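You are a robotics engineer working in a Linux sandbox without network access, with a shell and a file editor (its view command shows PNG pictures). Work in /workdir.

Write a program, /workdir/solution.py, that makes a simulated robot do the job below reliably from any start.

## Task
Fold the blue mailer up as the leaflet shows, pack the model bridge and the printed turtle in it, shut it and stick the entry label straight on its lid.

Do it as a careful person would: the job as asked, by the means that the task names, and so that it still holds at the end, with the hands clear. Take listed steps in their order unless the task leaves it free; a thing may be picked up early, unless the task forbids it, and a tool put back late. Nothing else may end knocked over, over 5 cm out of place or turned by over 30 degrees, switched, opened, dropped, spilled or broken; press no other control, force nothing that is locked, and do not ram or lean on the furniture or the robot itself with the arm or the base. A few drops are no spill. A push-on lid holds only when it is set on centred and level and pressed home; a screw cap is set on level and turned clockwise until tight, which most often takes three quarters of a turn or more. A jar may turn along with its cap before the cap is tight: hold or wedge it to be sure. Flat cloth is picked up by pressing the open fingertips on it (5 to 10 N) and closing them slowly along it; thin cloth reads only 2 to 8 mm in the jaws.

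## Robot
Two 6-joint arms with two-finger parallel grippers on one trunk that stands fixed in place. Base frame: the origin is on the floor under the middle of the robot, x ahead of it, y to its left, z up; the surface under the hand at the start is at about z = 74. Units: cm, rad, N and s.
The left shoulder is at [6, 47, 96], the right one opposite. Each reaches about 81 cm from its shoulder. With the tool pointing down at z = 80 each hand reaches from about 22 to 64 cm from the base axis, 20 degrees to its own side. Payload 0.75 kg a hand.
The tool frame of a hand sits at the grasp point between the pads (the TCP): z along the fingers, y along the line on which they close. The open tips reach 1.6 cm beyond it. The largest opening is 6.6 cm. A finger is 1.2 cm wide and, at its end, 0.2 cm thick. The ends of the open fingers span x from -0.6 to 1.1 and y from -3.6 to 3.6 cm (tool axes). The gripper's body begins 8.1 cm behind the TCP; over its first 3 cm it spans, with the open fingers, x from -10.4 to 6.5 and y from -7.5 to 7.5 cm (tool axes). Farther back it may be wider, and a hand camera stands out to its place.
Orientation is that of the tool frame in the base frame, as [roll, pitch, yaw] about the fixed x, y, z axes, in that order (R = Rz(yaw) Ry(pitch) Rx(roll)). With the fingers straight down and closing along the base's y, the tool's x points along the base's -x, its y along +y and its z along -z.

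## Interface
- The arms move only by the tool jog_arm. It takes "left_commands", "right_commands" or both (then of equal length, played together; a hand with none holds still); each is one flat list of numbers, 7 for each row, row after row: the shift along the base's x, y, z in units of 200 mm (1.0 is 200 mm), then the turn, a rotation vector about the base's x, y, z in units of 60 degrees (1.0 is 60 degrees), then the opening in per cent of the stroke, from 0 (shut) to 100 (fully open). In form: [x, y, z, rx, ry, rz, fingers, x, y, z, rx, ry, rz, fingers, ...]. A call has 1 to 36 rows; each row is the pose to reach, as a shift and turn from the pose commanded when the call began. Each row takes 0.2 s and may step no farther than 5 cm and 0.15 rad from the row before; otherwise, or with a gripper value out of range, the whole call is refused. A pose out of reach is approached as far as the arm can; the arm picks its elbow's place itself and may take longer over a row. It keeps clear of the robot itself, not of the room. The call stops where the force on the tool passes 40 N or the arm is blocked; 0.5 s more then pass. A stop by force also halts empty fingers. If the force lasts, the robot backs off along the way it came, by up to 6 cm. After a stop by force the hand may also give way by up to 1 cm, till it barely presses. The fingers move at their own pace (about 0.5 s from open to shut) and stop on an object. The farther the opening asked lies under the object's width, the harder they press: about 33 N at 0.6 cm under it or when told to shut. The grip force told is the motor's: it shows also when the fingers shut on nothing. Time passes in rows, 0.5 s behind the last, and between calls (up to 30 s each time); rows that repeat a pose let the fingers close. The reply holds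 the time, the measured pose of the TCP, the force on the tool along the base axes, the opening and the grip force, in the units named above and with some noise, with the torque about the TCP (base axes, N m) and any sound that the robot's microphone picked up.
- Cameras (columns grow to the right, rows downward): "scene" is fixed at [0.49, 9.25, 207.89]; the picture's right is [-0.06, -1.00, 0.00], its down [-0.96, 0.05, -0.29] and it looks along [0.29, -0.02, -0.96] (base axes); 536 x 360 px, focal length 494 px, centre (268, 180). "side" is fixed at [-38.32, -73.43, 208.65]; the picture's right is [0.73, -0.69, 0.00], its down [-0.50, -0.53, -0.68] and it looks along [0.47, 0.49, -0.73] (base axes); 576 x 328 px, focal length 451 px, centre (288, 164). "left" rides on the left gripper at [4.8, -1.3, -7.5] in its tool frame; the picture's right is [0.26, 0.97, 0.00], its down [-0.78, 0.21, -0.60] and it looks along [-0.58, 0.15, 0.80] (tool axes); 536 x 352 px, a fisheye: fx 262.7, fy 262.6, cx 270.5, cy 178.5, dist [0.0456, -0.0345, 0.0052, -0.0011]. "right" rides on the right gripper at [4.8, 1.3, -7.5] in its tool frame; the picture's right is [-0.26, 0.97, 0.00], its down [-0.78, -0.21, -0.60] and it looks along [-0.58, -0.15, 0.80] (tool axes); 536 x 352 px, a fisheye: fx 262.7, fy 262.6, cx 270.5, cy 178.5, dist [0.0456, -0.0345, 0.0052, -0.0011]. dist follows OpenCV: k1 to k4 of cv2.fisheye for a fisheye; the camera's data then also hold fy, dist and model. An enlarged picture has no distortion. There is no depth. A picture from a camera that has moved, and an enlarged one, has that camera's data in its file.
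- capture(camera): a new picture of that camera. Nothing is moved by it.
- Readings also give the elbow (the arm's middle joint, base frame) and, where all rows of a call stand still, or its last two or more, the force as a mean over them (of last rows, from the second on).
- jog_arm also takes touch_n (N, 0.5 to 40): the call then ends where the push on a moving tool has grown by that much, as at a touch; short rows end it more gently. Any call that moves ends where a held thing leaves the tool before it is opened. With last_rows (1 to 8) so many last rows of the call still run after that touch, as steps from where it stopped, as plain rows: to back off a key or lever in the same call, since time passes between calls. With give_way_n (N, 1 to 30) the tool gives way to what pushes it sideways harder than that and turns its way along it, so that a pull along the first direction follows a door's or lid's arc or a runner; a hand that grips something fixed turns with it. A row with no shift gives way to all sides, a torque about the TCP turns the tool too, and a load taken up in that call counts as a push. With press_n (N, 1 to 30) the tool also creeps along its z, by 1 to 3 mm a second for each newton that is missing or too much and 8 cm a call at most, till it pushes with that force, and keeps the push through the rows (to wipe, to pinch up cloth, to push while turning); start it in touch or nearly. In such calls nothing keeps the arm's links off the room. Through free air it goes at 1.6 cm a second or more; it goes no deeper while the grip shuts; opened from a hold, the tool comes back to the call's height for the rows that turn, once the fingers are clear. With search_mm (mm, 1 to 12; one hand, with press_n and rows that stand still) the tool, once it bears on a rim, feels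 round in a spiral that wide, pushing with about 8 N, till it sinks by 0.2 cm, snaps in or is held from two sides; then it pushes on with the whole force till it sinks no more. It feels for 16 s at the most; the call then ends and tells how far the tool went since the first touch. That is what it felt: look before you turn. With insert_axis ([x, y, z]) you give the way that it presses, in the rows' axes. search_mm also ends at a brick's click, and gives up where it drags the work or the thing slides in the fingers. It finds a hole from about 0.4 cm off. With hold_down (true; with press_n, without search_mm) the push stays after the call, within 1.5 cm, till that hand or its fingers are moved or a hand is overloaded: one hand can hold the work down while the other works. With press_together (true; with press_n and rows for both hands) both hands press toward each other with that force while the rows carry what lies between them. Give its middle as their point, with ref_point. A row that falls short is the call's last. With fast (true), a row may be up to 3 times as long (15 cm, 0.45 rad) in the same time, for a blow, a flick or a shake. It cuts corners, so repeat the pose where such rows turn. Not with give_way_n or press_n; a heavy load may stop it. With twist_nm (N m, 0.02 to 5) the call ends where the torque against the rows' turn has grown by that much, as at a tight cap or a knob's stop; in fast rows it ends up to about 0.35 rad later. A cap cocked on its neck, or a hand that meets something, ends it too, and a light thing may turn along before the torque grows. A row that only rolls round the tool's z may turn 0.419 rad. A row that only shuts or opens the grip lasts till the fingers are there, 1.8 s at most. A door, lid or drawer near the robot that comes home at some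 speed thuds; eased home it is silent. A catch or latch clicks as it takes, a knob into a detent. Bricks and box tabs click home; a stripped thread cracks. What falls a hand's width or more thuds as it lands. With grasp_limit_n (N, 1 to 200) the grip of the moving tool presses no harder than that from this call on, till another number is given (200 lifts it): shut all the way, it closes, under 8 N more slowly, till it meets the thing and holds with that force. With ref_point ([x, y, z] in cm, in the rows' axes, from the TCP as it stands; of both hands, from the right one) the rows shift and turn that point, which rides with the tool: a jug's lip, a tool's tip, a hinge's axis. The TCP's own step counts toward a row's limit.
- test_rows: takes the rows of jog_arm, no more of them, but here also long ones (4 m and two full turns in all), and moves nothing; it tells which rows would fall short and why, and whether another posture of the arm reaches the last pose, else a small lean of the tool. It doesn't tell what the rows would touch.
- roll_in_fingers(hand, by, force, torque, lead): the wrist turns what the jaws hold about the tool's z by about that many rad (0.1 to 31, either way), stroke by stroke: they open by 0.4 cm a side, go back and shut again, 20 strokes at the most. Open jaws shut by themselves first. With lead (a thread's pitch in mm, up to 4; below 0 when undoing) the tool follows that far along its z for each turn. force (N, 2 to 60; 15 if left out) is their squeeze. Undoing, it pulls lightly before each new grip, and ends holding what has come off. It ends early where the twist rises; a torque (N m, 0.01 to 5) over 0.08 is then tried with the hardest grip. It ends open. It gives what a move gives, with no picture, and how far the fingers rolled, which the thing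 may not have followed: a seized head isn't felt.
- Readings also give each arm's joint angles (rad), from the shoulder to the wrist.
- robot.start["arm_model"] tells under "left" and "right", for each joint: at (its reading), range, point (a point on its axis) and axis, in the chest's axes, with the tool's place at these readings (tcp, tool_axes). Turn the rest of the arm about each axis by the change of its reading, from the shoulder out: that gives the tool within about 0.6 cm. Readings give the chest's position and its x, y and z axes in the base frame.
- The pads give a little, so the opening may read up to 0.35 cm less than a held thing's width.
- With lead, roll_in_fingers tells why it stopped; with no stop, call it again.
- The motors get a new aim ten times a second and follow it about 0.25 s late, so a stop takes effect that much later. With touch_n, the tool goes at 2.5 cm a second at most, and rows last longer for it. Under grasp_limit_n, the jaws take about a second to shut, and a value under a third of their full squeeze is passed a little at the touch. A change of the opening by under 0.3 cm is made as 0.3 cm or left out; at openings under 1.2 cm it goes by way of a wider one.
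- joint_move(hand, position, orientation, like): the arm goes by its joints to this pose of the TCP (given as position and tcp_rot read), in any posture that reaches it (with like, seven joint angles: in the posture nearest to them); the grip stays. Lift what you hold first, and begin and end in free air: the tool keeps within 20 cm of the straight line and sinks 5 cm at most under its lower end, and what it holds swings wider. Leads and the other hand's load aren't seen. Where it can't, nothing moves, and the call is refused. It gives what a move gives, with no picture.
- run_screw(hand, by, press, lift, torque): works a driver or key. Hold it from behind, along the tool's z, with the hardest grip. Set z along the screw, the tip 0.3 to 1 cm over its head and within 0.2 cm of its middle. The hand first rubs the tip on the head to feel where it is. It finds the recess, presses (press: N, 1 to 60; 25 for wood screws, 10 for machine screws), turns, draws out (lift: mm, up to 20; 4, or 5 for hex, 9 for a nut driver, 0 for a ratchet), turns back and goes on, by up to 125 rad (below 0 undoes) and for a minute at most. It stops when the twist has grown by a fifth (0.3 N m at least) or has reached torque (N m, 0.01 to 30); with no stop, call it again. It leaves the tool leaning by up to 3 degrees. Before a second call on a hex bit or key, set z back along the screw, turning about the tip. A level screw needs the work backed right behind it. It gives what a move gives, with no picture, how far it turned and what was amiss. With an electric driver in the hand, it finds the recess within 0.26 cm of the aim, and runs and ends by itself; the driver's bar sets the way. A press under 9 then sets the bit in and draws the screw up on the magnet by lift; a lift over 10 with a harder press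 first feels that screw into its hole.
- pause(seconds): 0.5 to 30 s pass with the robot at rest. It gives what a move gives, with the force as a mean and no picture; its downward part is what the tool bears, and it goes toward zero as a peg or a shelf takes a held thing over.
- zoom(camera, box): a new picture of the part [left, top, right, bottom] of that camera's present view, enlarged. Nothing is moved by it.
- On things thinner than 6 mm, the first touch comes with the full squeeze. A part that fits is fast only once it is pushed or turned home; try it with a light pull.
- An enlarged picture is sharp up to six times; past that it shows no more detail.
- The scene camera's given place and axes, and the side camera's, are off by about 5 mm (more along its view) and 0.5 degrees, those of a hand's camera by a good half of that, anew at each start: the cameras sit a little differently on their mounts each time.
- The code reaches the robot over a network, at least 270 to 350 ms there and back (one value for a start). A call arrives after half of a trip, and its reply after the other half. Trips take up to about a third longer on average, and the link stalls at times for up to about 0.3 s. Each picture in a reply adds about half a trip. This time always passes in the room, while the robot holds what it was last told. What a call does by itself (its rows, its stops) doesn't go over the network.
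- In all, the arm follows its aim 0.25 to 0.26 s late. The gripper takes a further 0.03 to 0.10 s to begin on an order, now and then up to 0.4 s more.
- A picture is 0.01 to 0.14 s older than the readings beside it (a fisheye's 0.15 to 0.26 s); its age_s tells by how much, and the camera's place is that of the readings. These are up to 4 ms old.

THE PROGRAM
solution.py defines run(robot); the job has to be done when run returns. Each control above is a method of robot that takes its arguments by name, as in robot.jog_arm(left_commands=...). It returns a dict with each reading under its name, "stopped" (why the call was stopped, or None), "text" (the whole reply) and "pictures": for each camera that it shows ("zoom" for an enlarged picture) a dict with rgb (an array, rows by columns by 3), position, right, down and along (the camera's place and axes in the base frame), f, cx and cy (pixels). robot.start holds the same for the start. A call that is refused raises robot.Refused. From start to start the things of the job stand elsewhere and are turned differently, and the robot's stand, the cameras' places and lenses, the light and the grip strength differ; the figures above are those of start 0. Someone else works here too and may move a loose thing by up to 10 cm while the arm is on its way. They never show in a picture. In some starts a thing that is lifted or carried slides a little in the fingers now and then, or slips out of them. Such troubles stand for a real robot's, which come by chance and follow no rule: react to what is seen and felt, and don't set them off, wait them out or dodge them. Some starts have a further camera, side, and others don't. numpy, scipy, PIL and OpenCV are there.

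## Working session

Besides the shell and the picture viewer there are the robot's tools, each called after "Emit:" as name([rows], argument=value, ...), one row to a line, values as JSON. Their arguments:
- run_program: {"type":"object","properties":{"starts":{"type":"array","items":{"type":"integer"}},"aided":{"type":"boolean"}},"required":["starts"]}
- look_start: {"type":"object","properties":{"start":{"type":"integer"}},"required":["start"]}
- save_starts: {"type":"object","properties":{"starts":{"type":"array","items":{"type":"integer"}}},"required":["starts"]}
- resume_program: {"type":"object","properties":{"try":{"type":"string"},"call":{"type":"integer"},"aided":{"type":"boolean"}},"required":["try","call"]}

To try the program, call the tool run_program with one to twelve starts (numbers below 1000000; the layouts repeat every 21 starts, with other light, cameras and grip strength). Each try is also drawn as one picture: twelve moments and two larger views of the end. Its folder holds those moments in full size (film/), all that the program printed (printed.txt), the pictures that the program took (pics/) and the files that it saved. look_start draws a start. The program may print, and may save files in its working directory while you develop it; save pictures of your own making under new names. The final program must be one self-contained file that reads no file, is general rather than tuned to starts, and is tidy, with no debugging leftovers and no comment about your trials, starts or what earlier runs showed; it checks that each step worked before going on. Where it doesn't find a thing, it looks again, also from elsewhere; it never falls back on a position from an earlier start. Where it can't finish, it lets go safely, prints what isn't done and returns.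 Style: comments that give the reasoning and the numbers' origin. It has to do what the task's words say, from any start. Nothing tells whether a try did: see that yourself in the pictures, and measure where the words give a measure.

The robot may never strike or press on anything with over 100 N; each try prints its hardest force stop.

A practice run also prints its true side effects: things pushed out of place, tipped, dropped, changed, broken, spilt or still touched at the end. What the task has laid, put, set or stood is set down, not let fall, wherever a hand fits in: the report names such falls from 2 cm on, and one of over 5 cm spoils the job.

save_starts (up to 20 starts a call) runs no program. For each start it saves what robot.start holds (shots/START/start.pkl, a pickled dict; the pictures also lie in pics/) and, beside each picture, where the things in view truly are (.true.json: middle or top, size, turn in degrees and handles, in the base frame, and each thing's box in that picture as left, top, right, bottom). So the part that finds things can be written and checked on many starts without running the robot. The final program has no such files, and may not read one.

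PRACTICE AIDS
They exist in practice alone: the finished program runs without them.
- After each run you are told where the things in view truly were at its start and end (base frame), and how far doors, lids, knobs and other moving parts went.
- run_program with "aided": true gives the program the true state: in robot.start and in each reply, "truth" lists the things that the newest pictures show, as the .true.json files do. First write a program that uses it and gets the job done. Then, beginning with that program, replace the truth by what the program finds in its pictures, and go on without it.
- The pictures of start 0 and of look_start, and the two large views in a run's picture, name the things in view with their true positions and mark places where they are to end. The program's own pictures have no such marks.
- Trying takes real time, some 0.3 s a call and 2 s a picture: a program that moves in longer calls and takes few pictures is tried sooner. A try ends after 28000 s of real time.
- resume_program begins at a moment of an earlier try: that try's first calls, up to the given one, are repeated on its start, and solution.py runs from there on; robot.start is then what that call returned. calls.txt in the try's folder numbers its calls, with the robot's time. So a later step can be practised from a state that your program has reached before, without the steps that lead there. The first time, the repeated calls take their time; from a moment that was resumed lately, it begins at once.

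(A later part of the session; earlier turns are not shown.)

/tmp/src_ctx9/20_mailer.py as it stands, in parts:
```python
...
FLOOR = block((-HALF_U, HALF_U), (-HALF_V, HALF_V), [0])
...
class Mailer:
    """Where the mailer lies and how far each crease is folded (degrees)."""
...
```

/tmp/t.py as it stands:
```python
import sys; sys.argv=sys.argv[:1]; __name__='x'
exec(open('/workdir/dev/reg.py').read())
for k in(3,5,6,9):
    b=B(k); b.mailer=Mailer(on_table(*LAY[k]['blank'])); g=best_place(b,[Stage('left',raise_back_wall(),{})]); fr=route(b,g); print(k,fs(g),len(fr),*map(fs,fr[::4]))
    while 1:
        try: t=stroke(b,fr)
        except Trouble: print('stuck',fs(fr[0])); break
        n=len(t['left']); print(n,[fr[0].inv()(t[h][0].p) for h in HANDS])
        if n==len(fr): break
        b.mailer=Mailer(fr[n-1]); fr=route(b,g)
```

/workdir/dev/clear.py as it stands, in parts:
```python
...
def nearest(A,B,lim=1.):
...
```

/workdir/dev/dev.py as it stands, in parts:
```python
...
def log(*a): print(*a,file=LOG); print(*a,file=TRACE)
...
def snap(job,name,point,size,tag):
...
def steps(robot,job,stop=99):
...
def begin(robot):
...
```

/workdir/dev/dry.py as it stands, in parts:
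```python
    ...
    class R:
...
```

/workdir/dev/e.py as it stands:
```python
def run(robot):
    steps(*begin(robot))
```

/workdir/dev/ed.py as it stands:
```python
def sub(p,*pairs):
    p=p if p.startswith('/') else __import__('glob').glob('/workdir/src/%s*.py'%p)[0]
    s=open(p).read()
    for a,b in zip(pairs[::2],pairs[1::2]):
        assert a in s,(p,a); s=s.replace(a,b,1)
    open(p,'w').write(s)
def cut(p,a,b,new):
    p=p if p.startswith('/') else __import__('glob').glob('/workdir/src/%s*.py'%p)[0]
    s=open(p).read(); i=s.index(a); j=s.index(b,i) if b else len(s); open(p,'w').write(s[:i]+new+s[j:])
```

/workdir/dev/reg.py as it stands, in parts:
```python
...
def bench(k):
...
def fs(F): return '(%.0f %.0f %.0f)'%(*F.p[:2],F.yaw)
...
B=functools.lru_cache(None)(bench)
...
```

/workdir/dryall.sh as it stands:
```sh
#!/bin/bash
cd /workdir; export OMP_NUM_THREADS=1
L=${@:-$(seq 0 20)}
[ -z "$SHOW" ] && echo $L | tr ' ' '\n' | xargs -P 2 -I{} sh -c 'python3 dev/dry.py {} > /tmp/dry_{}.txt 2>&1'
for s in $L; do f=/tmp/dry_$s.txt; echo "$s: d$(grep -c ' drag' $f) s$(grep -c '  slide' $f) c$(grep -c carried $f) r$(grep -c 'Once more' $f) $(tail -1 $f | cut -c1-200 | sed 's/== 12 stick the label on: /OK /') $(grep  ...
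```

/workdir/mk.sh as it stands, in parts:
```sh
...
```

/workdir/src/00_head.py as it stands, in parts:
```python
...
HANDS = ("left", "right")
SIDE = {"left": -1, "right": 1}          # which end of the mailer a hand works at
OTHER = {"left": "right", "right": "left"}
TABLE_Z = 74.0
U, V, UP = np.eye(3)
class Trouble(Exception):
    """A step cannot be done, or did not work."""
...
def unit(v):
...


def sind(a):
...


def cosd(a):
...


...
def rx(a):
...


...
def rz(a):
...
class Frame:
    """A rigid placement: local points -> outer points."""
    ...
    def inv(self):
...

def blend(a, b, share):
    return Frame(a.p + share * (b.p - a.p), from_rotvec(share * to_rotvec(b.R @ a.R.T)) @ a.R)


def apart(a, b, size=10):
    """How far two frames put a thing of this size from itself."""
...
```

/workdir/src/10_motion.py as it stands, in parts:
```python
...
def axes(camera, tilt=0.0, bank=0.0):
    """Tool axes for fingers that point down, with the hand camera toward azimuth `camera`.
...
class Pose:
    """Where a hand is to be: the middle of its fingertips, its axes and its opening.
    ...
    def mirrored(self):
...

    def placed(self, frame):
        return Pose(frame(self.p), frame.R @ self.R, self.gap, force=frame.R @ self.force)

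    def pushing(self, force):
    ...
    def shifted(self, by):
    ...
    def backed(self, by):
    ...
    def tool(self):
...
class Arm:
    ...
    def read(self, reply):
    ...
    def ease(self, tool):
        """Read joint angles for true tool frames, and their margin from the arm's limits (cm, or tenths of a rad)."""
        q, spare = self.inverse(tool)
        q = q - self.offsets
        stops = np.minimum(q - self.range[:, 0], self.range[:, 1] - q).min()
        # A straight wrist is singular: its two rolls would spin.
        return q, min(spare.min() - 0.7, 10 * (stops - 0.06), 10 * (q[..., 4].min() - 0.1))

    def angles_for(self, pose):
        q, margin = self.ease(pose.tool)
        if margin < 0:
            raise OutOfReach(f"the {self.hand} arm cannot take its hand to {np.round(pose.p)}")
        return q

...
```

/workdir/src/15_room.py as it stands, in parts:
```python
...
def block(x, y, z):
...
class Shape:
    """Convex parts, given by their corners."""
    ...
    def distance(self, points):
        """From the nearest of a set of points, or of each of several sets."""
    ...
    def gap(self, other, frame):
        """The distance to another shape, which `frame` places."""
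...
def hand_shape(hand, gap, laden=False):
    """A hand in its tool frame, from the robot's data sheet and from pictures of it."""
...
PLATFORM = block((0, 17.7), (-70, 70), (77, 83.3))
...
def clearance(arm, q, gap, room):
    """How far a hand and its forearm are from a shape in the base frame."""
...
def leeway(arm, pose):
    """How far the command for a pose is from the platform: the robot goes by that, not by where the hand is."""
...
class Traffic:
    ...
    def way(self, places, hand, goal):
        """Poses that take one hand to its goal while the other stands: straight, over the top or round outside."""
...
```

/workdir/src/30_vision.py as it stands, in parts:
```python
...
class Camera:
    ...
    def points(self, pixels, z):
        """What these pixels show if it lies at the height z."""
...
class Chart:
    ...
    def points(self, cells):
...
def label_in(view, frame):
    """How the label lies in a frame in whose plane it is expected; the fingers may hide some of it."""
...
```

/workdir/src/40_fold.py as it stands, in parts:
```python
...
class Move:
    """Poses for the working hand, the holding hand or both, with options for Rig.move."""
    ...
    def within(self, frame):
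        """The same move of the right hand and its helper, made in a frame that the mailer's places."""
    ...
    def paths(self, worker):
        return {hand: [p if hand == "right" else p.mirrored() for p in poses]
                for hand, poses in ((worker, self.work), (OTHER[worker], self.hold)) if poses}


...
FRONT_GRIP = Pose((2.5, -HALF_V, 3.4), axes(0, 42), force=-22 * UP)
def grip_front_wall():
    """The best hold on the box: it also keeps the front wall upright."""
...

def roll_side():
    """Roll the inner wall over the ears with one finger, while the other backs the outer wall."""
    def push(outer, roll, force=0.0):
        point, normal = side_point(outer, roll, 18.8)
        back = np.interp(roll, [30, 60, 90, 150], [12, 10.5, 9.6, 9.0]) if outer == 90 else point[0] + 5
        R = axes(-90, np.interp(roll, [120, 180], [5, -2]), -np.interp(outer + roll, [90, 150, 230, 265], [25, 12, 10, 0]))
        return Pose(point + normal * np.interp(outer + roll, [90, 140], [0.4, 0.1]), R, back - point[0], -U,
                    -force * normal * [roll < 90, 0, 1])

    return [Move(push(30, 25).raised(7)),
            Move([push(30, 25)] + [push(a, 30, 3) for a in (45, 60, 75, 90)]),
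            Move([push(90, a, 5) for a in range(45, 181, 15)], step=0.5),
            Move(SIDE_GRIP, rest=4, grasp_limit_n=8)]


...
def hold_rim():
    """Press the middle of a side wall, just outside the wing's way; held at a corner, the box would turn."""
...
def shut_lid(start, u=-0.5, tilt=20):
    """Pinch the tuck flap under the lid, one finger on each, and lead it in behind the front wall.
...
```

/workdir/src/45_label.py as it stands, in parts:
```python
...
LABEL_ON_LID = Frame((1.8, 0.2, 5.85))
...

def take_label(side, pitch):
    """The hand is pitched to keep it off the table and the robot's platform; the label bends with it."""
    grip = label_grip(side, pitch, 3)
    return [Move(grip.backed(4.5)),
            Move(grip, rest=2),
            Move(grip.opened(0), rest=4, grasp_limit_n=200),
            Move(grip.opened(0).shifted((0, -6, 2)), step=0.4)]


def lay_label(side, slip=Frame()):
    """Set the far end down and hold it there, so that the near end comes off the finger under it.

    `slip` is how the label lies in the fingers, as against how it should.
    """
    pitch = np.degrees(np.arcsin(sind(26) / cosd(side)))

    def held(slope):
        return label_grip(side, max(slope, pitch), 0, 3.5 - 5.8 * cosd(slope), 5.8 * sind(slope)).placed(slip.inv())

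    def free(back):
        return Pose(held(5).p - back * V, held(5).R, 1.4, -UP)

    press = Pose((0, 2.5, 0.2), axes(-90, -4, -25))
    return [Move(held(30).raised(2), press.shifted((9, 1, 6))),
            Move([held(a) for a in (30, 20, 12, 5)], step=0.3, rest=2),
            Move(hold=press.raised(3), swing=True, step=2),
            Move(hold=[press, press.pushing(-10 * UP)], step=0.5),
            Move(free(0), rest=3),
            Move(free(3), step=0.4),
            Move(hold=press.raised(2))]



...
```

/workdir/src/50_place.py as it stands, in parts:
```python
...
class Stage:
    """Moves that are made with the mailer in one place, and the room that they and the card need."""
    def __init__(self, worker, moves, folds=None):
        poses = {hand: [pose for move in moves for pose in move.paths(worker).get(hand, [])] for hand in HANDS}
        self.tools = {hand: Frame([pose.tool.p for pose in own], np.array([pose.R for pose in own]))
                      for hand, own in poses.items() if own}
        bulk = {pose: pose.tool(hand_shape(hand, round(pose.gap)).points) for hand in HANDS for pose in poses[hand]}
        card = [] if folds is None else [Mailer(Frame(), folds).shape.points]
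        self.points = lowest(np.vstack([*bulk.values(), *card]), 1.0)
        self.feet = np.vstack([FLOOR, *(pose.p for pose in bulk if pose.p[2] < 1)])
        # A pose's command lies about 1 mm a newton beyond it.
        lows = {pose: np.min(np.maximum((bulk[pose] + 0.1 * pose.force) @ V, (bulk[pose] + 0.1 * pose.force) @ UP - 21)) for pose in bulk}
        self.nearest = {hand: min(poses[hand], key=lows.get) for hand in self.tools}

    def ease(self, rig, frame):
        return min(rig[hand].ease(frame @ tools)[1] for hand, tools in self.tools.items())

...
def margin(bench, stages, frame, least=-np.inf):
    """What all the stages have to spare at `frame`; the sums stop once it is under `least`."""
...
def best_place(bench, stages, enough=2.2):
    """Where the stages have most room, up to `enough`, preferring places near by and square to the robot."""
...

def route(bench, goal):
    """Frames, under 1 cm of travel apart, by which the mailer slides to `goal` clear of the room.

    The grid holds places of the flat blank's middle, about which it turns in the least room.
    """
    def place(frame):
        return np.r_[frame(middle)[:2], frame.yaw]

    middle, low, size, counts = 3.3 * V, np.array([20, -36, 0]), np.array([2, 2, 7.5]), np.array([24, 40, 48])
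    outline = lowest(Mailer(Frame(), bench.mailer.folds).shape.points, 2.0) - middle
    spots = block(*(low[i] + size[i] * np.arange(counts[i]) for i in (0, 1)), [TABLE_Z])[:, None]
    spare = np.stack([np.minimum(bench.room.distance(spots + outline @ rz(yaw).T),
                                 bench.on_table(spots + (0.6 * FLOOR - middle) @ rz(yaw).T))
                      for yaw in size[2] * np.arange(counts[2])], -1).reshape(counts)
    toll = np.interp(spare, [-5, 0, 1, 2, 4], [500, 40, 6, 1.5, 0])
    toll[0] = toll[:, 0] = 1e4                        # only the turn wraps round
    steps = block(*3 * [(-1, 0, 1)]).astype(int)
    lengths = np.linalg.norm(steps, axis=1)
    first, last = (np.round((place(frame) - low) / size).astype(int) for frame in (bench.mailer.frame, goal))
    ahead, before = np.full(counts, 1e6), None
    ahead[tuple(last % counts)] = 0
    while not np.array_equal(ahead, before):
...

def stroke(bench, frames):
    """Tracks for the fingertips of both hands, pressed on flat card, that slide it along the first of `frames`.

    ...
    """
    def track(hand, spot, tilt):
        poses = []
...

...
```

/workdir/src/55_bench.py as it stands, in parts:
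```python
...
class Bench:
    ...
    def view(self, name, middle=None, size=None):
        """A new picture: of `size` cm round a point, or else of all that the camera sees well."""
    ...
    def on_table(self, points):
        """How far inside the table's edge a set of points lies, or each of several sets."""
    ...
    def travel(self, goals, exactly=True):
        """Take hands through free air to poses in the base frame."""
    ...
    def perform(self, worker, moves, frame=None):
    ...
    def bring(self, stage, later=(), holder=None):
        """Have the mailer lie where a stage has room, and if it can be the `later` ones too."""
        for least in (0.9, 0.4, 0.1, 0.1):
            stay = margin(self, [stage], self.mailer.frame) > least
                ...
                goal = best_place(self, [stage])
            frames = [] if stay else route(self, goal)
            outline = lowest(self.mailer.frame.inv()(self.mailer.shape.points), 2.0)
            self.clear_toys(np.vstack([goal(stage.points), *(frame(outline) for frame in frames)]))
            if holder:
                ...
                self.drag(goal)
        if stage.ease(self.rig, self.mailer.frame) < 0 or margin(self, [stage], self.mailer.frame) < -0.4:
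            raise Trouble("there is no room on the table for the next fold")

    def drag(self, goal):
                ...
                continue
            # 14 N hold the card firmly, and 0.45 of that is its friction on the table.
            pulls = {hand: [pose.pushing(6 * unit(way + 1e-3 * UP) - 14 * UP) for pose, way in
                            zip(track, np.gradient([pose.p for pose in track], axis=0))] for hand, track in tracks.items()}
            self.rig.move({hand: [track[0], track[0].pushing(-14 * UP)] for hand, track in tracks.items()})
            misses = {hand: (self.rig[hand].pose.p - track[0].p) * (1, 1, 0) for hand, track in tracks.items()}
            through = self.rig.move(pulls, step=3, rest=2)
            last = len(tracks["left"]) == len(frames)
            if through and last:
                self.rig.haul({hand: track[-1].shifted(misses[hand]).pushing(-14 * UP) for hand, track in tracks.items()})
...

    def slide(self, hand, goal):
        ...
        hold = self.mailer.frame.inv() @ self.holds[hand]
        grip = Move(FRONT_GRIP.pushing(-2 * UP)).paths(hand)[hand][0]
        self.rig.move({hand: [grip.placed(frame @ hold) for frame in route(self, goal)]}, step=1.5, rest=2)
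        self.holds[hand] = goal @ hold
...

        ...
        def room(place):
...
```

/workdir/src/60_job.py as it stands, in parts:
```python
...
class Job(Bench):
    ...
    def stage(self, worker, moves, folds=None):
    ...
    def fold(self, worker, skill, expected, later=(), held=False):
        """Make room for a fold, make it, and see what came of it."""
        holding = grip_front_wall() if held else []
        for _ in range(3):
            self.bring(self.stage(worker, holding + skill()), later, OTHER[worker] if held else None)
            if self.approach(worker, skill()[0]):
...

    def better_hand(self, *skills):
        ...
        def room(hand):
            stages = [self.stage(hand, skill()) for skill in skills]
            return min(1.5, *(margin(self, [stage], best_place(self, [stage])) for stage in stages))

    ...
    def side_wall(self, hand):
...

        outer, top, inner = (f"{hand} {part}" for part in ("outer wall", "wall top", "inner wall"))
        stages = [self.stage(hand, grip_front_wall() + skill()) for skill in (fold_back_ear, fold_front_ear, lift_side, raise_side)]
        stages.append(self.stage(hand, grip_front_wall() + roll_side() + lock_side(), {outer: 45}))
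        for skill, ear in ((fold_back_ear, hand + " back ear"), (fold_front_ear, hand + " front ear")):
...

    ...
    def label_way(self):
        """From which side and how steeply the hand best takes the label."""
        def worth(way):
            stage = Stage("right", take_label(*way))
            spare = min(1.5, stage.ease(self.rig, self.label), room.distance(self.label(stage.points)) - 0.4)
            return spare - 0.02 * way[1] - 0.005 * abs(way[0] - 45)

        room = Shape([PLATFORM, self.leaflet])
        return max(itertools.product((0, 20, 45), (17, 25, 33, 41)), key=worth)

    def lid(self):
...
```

```bash
cd /workdir && cat > /tmp/e1.py <<'EOF'
exec(open('/workdir/dev/ed.py').read())
cut('50','    def track(hand, spot, tilt):','','''    def track(hand, spot, R):
        poses = []
        for frame in frames:
            pose = Pose(frame(spot), R, 1.0)
            q, ease = bench.rig[hand].ease(pose.tool)
            if (min(ease - 0.5, bench.on_table(pose.p[None]) - 2) < 0 or clearance(bench.rig[hand], q, 1, bench.room) < 1.2
                    or pose.p[0] < 33 and leeway(bench.rig[hand], pose.pushing(-DRAG_PRESS * UP)) < 0.8
                    or raised and raised.gap(hand_shape(hand, 1), frame.inv() @ pose.tool) < 1):
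                break
            poses.append(pose)
        return poses

    def tracks(hand):
        leans = [axes(-90 * SIDE[hand], 20), axes(-90 * SIDE[hand], -3)]
        found = (max((track(hand, spot, R) for R in leans), key=len) for spot in spots)
        return [poses for poses in found if len(poses) > 1]

    def worth(pair):
        return min(map(len, pair)) * (np.linalg.norm(pair[0][0].p - pair[1][0].p) - 8)

    slabs = Mailer(Frame(), bench.mailer.folds).slabs.values()
    flat = [slab for slab in slabs if slab[:, 2].max() <= 0.8]
    raised = len(flat) < len(slabs) and Shape([slab for slab in slabs if slab[:, 2].max() > 0.8])
    spots = [spot for slab in flat for (u, v, _), (width, depth, _) in [(slab.mean(0), np.ptp(slab, axis=0))] if width > 2
             for spot in block(u + np.unique(np.array([-5, 5]) * (width > 13)), v + np.unique(np.array([-2.5, 2.5]) * (depth > 8.5)), [0.5])]
    for pair in sorted(itertools.product(*map(tracks, HANDS)), key=worth, reverse=True):
        if all(hand_shape("left", 1).gap(hand_shape("right", 1), left.tool.inv() @ right.tool) > 2 for left, right in zip(*pair)):
            return dict(zip(HANDS, zip(*zip(*pair))))
    raise Trouble("the hands find no hold by which to slide the blank")

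''')
sub('50','def stroke(','DRAG_PRESS = 14                           # N: the card follows firmly; 0.45 of that is its friction on the table\n\n\ndef stroke(')
s=open('/workdir/src/55_bench.py').read().replace("            # 14 N hold the card firmly, and 0.45 of that is its friction on the table.\n","").replace("6 * unit(way + 1e-3 * UP) - 14 * UP","DRAG_PRESS * (0.45 * unit(way + 1e-3 * UP) - UP)").replace("-14 * UP","-DRAG_PRESS * UP")
open('/workdir/src/55_bench.py','w').write(s)
EOF
python3 /tmp/e1.py; time OMP_NUM_THREADS=1 python3 /tmp/t.py; ./dryall.sh 0 3 5 6 7 9 11 14 15 18 20
```

```text
3 (30 -2 -85) 21 (36 8 -142) (33 6 -132) (31 4 -122) (29 2 -110) (29 0 -97) (30 -2 -85)
20 [array([-18. ,  -2.5,   0.5]), array([10.1, 13.7,  0.5])]
2 [array([-18. ,   2.5,   0.5]), array([18. , -2.5,  0.5])]
5 (30 6 -80) 58 (38 15 102) (37 17 114) (35 18 126) (34 19 139) (34 19 153) (33 19 166) (32 19 179) (31 19 -168) (31 19 -154) (30 18 -141) (29 17 -128) (29 15 -116) (29 12 -105) (29 9 -94) (30 7 -83)
25 [array([ 5. , -7.5,  0.5]), array([-10.1,  13.7,   0.5])]
29 [array([-17.9,  -2.5,   0.5]), array([ 5. , 12.3,  0.5])]
5 [array([-17.9,   2.5,   0.5]), array([17.9,  2.5,  0.5])]
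2 [array([-18. ,   2.5,   0.5]), array([17.9, -2.5,  0.5])]
6 (31 -6 -90) 11 (25 1 -90) (27 -2 -90) (30 -5 -90)
10 [array([-18. ,   2.5,   0.5]), array([17.9,  2.5,  0.5])]
2 [array([-17.9,   2.5,   0.5]), array([17.9, -2.5,  0.5])]
9 (30 -8 -80) 15 (30 -18 -100) (31 -16 -91) (31 -13 -84) (30 -9 -82)
15 [array([-17.9,   2.5,   0.5]), array([17.9,  2.5,  0.5])]
0: d2 s6 c4 r0 == 12: call 469, 983 s sim, 39 real 
3: d3 s9 c3 r0 == 12: call 492, 1005 s sim, 51 real 
5: d3 s0 c1 r3 FAIL 3 fold and lock the right side wall 200 Trouble('the right back ear does not stay in') side_wall:1871 : the right arm cannot take its hand to [32. -5. 75.].
6: d2 s6 c4 r0 == 12: call 468, 1000 s sim, 39 real 
7: d3 s4 c2 r3 FAIL 4 fold and lock the left side wall 295 Trouble('the left back ear does not stay in') side_wall:1871 : the right arm cannot take its hand to [36.  6. 77.].
9: d3 s5 c4 r0 == 12: call 471, 982 s sim, 39 real 
11: d3 s3 c2 r3 FAIL 4 fold and lock the left side wall 285 Trouble('the left back ear does not stay in') side_wall:1871 : the right arm cannot take its hand to [36.  6. 77.].
14: d3 s3 c0 r3 FAIL 4 fold and lock the left side wall 256 Trouble('the left back ear does not stay in') side_wall:1871 : the right arm cannot take its hand to [37.  6. 77.].
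15: d2 s4 c2 r3 FAIL 4 fold and lock the left side wall 274 Trouble('the left back ear does not stay in') side_wall:1871 : the right arm cannot take its hand to [36.  6. 77.].
18: d3 s7 c4 r0 == 12: call 481, 1018 s sim, 39 real 
20: d2 s6 c3 r0 == 12: call 453, 940 s sim, 25 real 
real	0m21.471s
user	0m19.081s
sys	0m2.369s
```

```bash
cd /workdir && cat > /tmp/e1.py <<'EOF'
exec(open('/workdir/dev/ed.py').read())
sub('10','''self.range[:, 1] - q).min()''','''self.range[:, 1] - q).min(-1)''',
'min(spare.min() - 0.7, 10 * (stops - 0.06), 10 * (q[..., 4].min() - 0.1))','np.min([spare - 0.7, 10 * (stops - 0.06), 10 * (q[..., 4] - 0.1)], axis=0)',
'        if margin < 0:\n','        if margin < -0.4:                             # the margins are for planning; a move may use some up\n')
sub('50','''        self.tools = {hand: Frame([pose.tool.p for pose in own], np.array([pose.R for pose in own]))
                      for hand, own in poses.items() if own}
''','''        self.tools = {hand: stacked([blend(a.tool, b.tool, share) for a, b in zip(own, own[1:] + own[-1:]) for share in (0, 0.5)])
                      for hand, own in poses.items() if own}
''','rig[hand].ease(frame @ tools)[1] for','rig[hand].ease(frame @ tools)[1].min() for',
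'def route(bench, goal):','def route(bench, goal, holder=None):',
'''    spare = np.stack([np.minimum(bench.room.distance(spots + outline @ rz(yaw).T),
                                 bench.on_table(spots + (0.6 * FLOOR - middle) @ rz(yaw).T))
                      for yaw in size[2] * np.arange(counts[2])], -1).reshape(counts)
    toll = np.interp(spare, [''','''    spares = np.stack([spare(rz(yaw)) for yaw in size[2] * np.arange(counts[2])], -1).reshape(counts)
    toll = np.interp(spares, [''',
'''    middle, low, size''','''    def spare(R):
        limits = [bench.room.distance(spots + outline @ R.T), bench.on_table(spots + (0.6 * FLOOR - middle) @ R.T)]
        if holder:
            grip = FRONT_GRIP.of(holder).shifted(-middle).placed(Frame(R=R)).tool
            limits.append(3 * bench.rig[holder].ease(Frame(spots[:, 0] + grip.p, grip.R))[1])
        return np.min(limits, axis=0)

    middle, low, size''',
'''by which the mailer slides to `goal` clear of the room.''','''by which the mailer slides to `goal` clear of the room and in its holder's reach.''')
sub('00','''

def blend(''','''
def stacked(frames):
    return Frame([frame.p for frame in frames], np.array([frame.R for frame in frames]))


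def blend(''')
sub('10','''    def placed(self, frame):''','''    def of(self, hand):
        """Poses are written for the right hand."""
        return self if hand == "right" else self.mirrored()

    def placed(self, frame):''')
sub('40','[p if hand == "right" else p.mirrored() for p in poses]','[pose.of(hand) for pose in poses]')
sub('55','Move(FRONT_GRIP.pushing(-2 * UP)).paths(hand)[hand][0]','FRONT_GRIP.pushing(-2 * UP).of(hand)','for frame in route(self, goal)]}','for frame in route(self, goal, hand)]}','[] if stay else route(self, goal)','[] if stay else route(self, goal, holder)')
sub('55','''            last = len(tracks["left"]) == len(frames)
''','''            last = len(tracks["left"]) >= len(frames) - 1
''')
EOF
python3 /tmp/e1.py; ./dryall.sh 5 7 11 14; cat /tmp/dry_5.txt | cut -c1-100 | grep -v ' L '
```

```text
5: d3 s12 c5 r1 FAIL 11 shut the lid 499 OutOfReach('the left arm cannot take its hand to [27. -1. 82.]') angles_for:244 < between:296 < plan:323 < move:361 < perform:1639 < let_go:1661 < stand_back:1825 < lid:1936 : the left arm cannot take its hand to [27. -1. 82.].
7: d3 s11 c4 r1 == 12: call 509, 1056 s sim, 44 real : the right arm cannot take its hand to [ 23. -29.  84.].
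11: d3 s10 c4 r0 == 12: call 509, 1052 s sim, 54 real 
14: d3 s9 c2 r0 == 12: call 472, 1005 s sim, 53 real 
START 5
== 0: call 42, 81 s sim, 1 real
  carried 53 turtle (46.0 50.0 0)
  drag 74 (28.0 15.0 -110) got (28.0 15.0 -110)
  drag 99 (30.0 6.0 -80) got (30.0 6.0 -80)
== 1: call 121, 257 s sim, 14 real
  drag 132 (37.0 6.0 -135) got (37.0 6.0 -135)
== 2: call 146, 313 s sim, 21 real
  slide 161 (33.0 -10.5 -85) got (33.0 -10.5 -85)
  slide 168 (33.0 -10.5 -85) got (33.0 -10.5 -85)
  slide 186 (35.0 16.5 -90) got (35.0 16.5 -90)
  slide 214 (34.0 13.5 -90) got (34.0 13.5 -90)
  slide 230 (42.0 9.0 -115) got (42.0 9.0 -115)
  slide 236 (42.0 9.0 -115) got (42.0 9.0 -115)
== 3: call 254, 530 s sim, 39 real
  carried 267 bridge (36.0 46.0 0)
  slide 283 (43.0 15.0 -85) got (43.0 15.0 -85)
  carried 317 bridge (36.0 50.0 0)
  slide 355 (40.0 9.0 -80) got (40.0 9.0 -80)
== 4: call 372, 767 s sim, 48 real
== 5: call 383, 787 s sim, 48 real
  carried 399 turtle box
== 6: call 401, 828 s sim, 50 real
  carried 415 bridge box
== 7: call 417, 858 s sim, 51 real
== 8: call 438, 899 s sim, 51 real
  slide 455 (30.0 -13.5 -100) got (30.0 -13.5 -100)
== 9: call 466, 958 s sim, 54 real
  slide 473 (29.0 -6.0 -115) got (29.0 -6.0 -115)
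== 10: call 484, 1000 s sim, 56 real
  slide 491 (32.0 -1.5 -70) got (32.0 -1.5 -70)
  slide 498 (32.0 -1.5 -70) got (32.0 -1.5 -70)
  P 499 Once more: the left arm cannot take its hand to [27. -1. 82.].
FAIL 11 shut the lid 499 OutOfReach('the left arm cannot take its hand to [27. -1. 82.]') angles_for
```

```bash
cd /workdir && cat > /tmp/t.py <<'EOF'
import sys; sys.argv=sys.argv[:1]; __name__='x'
exec(open('/workdir/dev/reg.py').read())
P=(10,17,25,33,41,50,60)
for k in range(21):
    b=B(k); room=Shape([PLATFORM,b.leaflet]); o=[]
    for side in(-45,-20,0,20,45,60):
        m=[]
        for p in P:
            st=Stage('right',take_label(side,p)); m.append(min(st.ease(b.rig,b.label),room.distance(b.label(st.points))-.4,b.label(st.points)[:,2].min()-74.4))
        g=[p for p,v in zip(P,m) if v>1.2]
        o.append('%d:%s'%(side,g[0] if g else '(%d %.1f)'%(P[np.argmax(m)],max(m))))
    print(k,fs(b.label),*o)
EOF
OMP_NUM_THREADS=1 python3 /tmp/t.py; ls runs/075*/ | head -40
```

```text
0 (49 -19 -116) -45:(33 -3.2) -20:17 0:17 20:17 45:25 60:(60 0.8)
1 (50 -12 -110) -45:(25 -7.8) -20:50 0:17 20:17 45:17 60:60
2 (46 -38 -69) -45:25 -20:25 0:17 20:17 45:17 60:25
3 (37 -26 -115) -45:17 -20:41 0:50 20:60 45:(50 -0.2) 60:(60 -0.3)
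4 (47 -31 -101) -45:17 -20:17 0:17 20:17 45:17 60:25
5 (43 -13 -79) -45:25 -20:25 0:25 20:17 45:17 60:25
6 (39 -33 -86) -45:50 -20:50 0:50 20:50 45:50 60:25
7 (31 -26 -70) -45:(60 -1.5) -20:(60 0.4) 0:60 20:(50 0.2) 45:(60 0.4) 60:(60 -0.2)
8 (49 -34 -99) -45:17 -20:17 0:17 20:(17 0.8) 45:17 60:25
9 (45 -37 -105) -45:17 -20:17 0:17 20:25 45:25 60:25
10 (47 -26 -79) -45:25 -20:17 0:17 20:41 45:17 60:25
11 (48 -20 -125) -45:(41 -5.1) -20:33 0:17 20:17 45:25 60:(25 1.0)
12 (61 -21 -99) -45:(33 -3.2) -20:17 0:10 20:17 45:25 60:25
13 (48 -36 -108) -45:17 -20:17 0:17 20:17 45:25 60:25
14 (36 -26 -111) -45:25 -20:60 0:50 20:60 45:(60 -0.9) 60:(60 -0.8)
15 (46 -19 -125) -45:(50 -4.4) -20:33 0:17 20:25 45:25 60:33
16 (45 -29 -119) -45:25 -20:17 0:17 20:25 45:25 60:60
17 (54 -21 -79) -45:17 -20:17 0:10 20:41 45:17 60:25
18 (46 -23 -66) -45:25 -20:25 0:33 20:17 45:17 60:25
19 (51 -24 -113) -45:(41 -0.7) -20:17 0:17 20:17 45:60 60:41
20 (48 -34 -55) -45:25 -20:50 0:17 20:17 45:17 60:25
calls.txt
film
film.png
log.txt
looks.pkl
pics
printed.txt
probe.pkl
solution.py
state_11.pkl
state_12.pkl
trace.txt
v01r.png
v02r.png
v03r.png
v04r.png
v05r.png
v06r.png
v07r.png
v08r.png
v09r.png
v99.png
```

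```bash
cd /workdir && cat > /tmp/t.py <<'EOF'
import sys; ks=list(map(int,sys.argv[1:])); sys.argv=sys.argv[:1]; __name__='x'
exec(open('/workdir/dev/reg.py').read())
P=(10,17,25,33,41,50)
def label_grip(side, pitch, gap=0.0, y=-2.3, z=0.0): return Pose((0, y, z), rx(-pitch) @ rz(side) @ rx(90) @ axes(FLIP), gap)
for k in ks:
  b=B(k); room=Shape([PLATFORM,b.leaflet])
  for hand in HANDS[::-1]:
   for FLIP in(0,180):
    o=[]
    for side in(-60,-45,-20,0,20,45,60,70):
        m=[]
        for p in P:
            st=Stage(hand,take_label(side,p)); m.append(min(st.ease(b.rig,b.label),room.distance(b.label(st.points))-.4,b.label(st.points)[:,2].min()-74.4))
        g=[p for p,v in zip(P,m) if v>1.0]
        if g and g[0]<50:
            st=[Stage('right',hold_rim()+shut_lid(-55)+grip_front_wall(),BOX),Stage(hand,[m.within(LABEL_ON_LID) for m in lay_label(min(side,60))])]; F=best_place(b,st,1.5)
            o.append('%d:%d[%.1f]'%(side,g[0],margin(b,st,F)))
    print(k,hand,FLIP,*o,flush=True)
EOF
export OMP_NUM_THREADS=1; python3 /tmp/t.py 7 3 5 > /tmp/r1.txt & python3 /tmp/t.py 6 14 0 > /tmp/r2.txt; wait; cat /tmp/r1.txt /tmp/r2.txt
```

```text
7 right 0
7 right 180
7 left 0
7 left 180
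3 right 0 -45:17[1.1] -20:41[1.3]
3 right 180 -45:17[0.4]
3 left 0
3 left 180
5 right 0 -45:25[-0.6] -20:25[-0.3] 0:25[-0.1] 20:17[0.3] 45:17[0.4] 60:25[0.8] 70:33[0.8]
5 right 180 -45:25[-0.5] -20:25[-0.3] 0:25[-0.3] 20:17[0.2] 45:17[-0.3] 60:25[0.8] 70:33[0.8]
5 left 0 45:25[1.5] 60:25[0.2]
5 left 180 45:25[1.5] 60:25[1.6]
6 right 0 -60:33[0.3] 60:25[1.3] 70:33[1.3]
6 right 180 -60:33[-0.0] 45:25[1.7] 60:25[1.9] 70:33[1.9]
6 left 0
6 left 180
14 right 0 -45:25[1.1]
14 right 180
14 left 0
14 left 180
0 right 0 -20:17[0.9] 0:17[1.3] 20:17[0.8] 45:25[1.5]
0 right 180 -20:17[1.0] 0:17[1.2] 20:17[0.7] 45:25[1.5]
0 left 0
0 left 180
```

```bash
cd /workdir && cat > /tmp/e1.py <<'EOF'
exec(open('/workdir/dev/ed.py').read())
cut('45','def take_label','def lay_label','''def take_label(side, pitch):
    """The hand is pitched to keep it off the table and the robot's platform.

    So the lower finger scoops the label's end up, rather than push it toward the feeder.
    """
    grip = label_grip(side, pitch, z=0.6 * sind(pitch) ** 2)
    under = Pose((0, min(-2.5, 1.2 / np.tan(np.radians(pitch)) - 3.8), -1.3), grip.R, 2.7 / cosd(pitch), -UP)
    return [Move(under.backed(4.5).shifted(-sind(pitch) * V)),
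            Move([under.shifted(-sind(pitch) * V), under], rest=1),
            Move([Pose(grip.p, grip.R, 1.5, -UP), grip], step=0.3, rest=4, grasp_limit_n=200),
            Move(grip.shifted((0, -6 * cosd(pitch / 2), 2 + 3 * sind(pitch / 2))), step=0.4)]


''')
sub('45','''    pitch = np.degrees(np.arcsin(sind(26) / cosd(side)))
''','''    # The lower finger is a wedge of 24 degrees, and has to clear the lid.
    pitch, last = np.interp(abs(side), [0, 20, 45], [26, 28, 38]), np.interp(abs(side), [45, 60], [5, 10])
''','Pose(held(5).p - back * V, held(5).R','Pose(held(last).p - back * V, held(last).R','(30, 20, 12, 5)','(30, 20, 12, last)')
sub('60','''            spare = min(1.5, stage.ease(self.rig, self.label), room.distance(self.label(stage.points)) - 0.4)
            return spare - 0.02 * way[1] - 0.005 * abs(way[0] - 45)
''','''            points = self.label(stage.points)
            spare = min(1.2, stage.ease(self.rig, self.label), room.distance(points) - 0.4, points[:, 2].min() - TABLE_Z,
                        leeway(self.rig["right"], stage.nearest["right"].placed(self.label)))
            return spare - 0.02 * way[1] - 0.005 * abs(way[0] - 45)
''','itertools.product((0, 20, 45), (17, 25, 33, 41))','itertools.product((-45, -20, 0, 20, 45, 60), range(17, 66, 8))',
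'''        holding = grip_front_wall() if held else []
''','','self.stage(worker, holding + skill())','self.stage(worker, skill())',
'self.stage(hand, grip_front_wall() + skill())','self.stage(hand, skill())','grip_front_wall() + roll_side()','roll_side()')
cut('55','''        for least in (0.9, 0.4, 0.1, 0.1):''','''            frames = [] if stay''','''        stages = [stage] + ([Stage(OTHER[holder], grip_front_wall())] if holder else [])
        for least in (0.9, 0.4, 0.1, 0.1):
            stay = margin(self, stages, self.mailer.frame) > least
            goal = self.mailer.frame if stay else best_place(self, [*stages, *later])
            if later and not stay and margin(self, [*stages, *later], goal) < 1.5:
                goal = best_place(self, stages)
            stay = apart(goal, self.mailer.frame) < 0.4
''')
sub('55','np.vstack([goal(stage.points), *(frame(outline) for frame in frames)])','np.vstack([goal(stage.points) for stage in stages] + [frame(outline) for frame in frames])',
'if stage.ease(self.rig, self.mailer.frame) < 0 or margin(self, [stage], self.mailer.frame) < -0.4:','if margin(self, stages, self.mailer.frame) < -0.4:')
EOF
python3 /tmp/e1.py; cat > dev/x.py <<'EOF'
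def run(robot):
    robot,job=begin(robot); s=job
    if not steps(robot,job,0): return
    side,pitch=s.label_way(); log(side,pitch); first,*rest=take_label(side,pitch)
    s.travel({"right": first.work[0].placed(s.label)})
    for i,m in enumerate(rest):
        s.perform('right',[m],s.label); snap(s,'right',s.rig['right'].pose.p,12,'%d'%i)
    g=label_grip(side,30).placed(Frame((45,-10,90),rz(-90-min(side,0)*.7))); s.travel({'right':g})
    held=s.rig["right"].pose.tool @ label_grip(side, 0).tool.inv(); snap(s,'scene',held.p,18,'8'); label_in(s.view("scene", held.p, 18), held); t=robot.fresh.get('entry label'); log(held.p,held.yaw,t and {k:t[k] for k in('centre','yaw','tilt')})
EOF
./mk.sh dev/x.py
```

```text
(no output)
```

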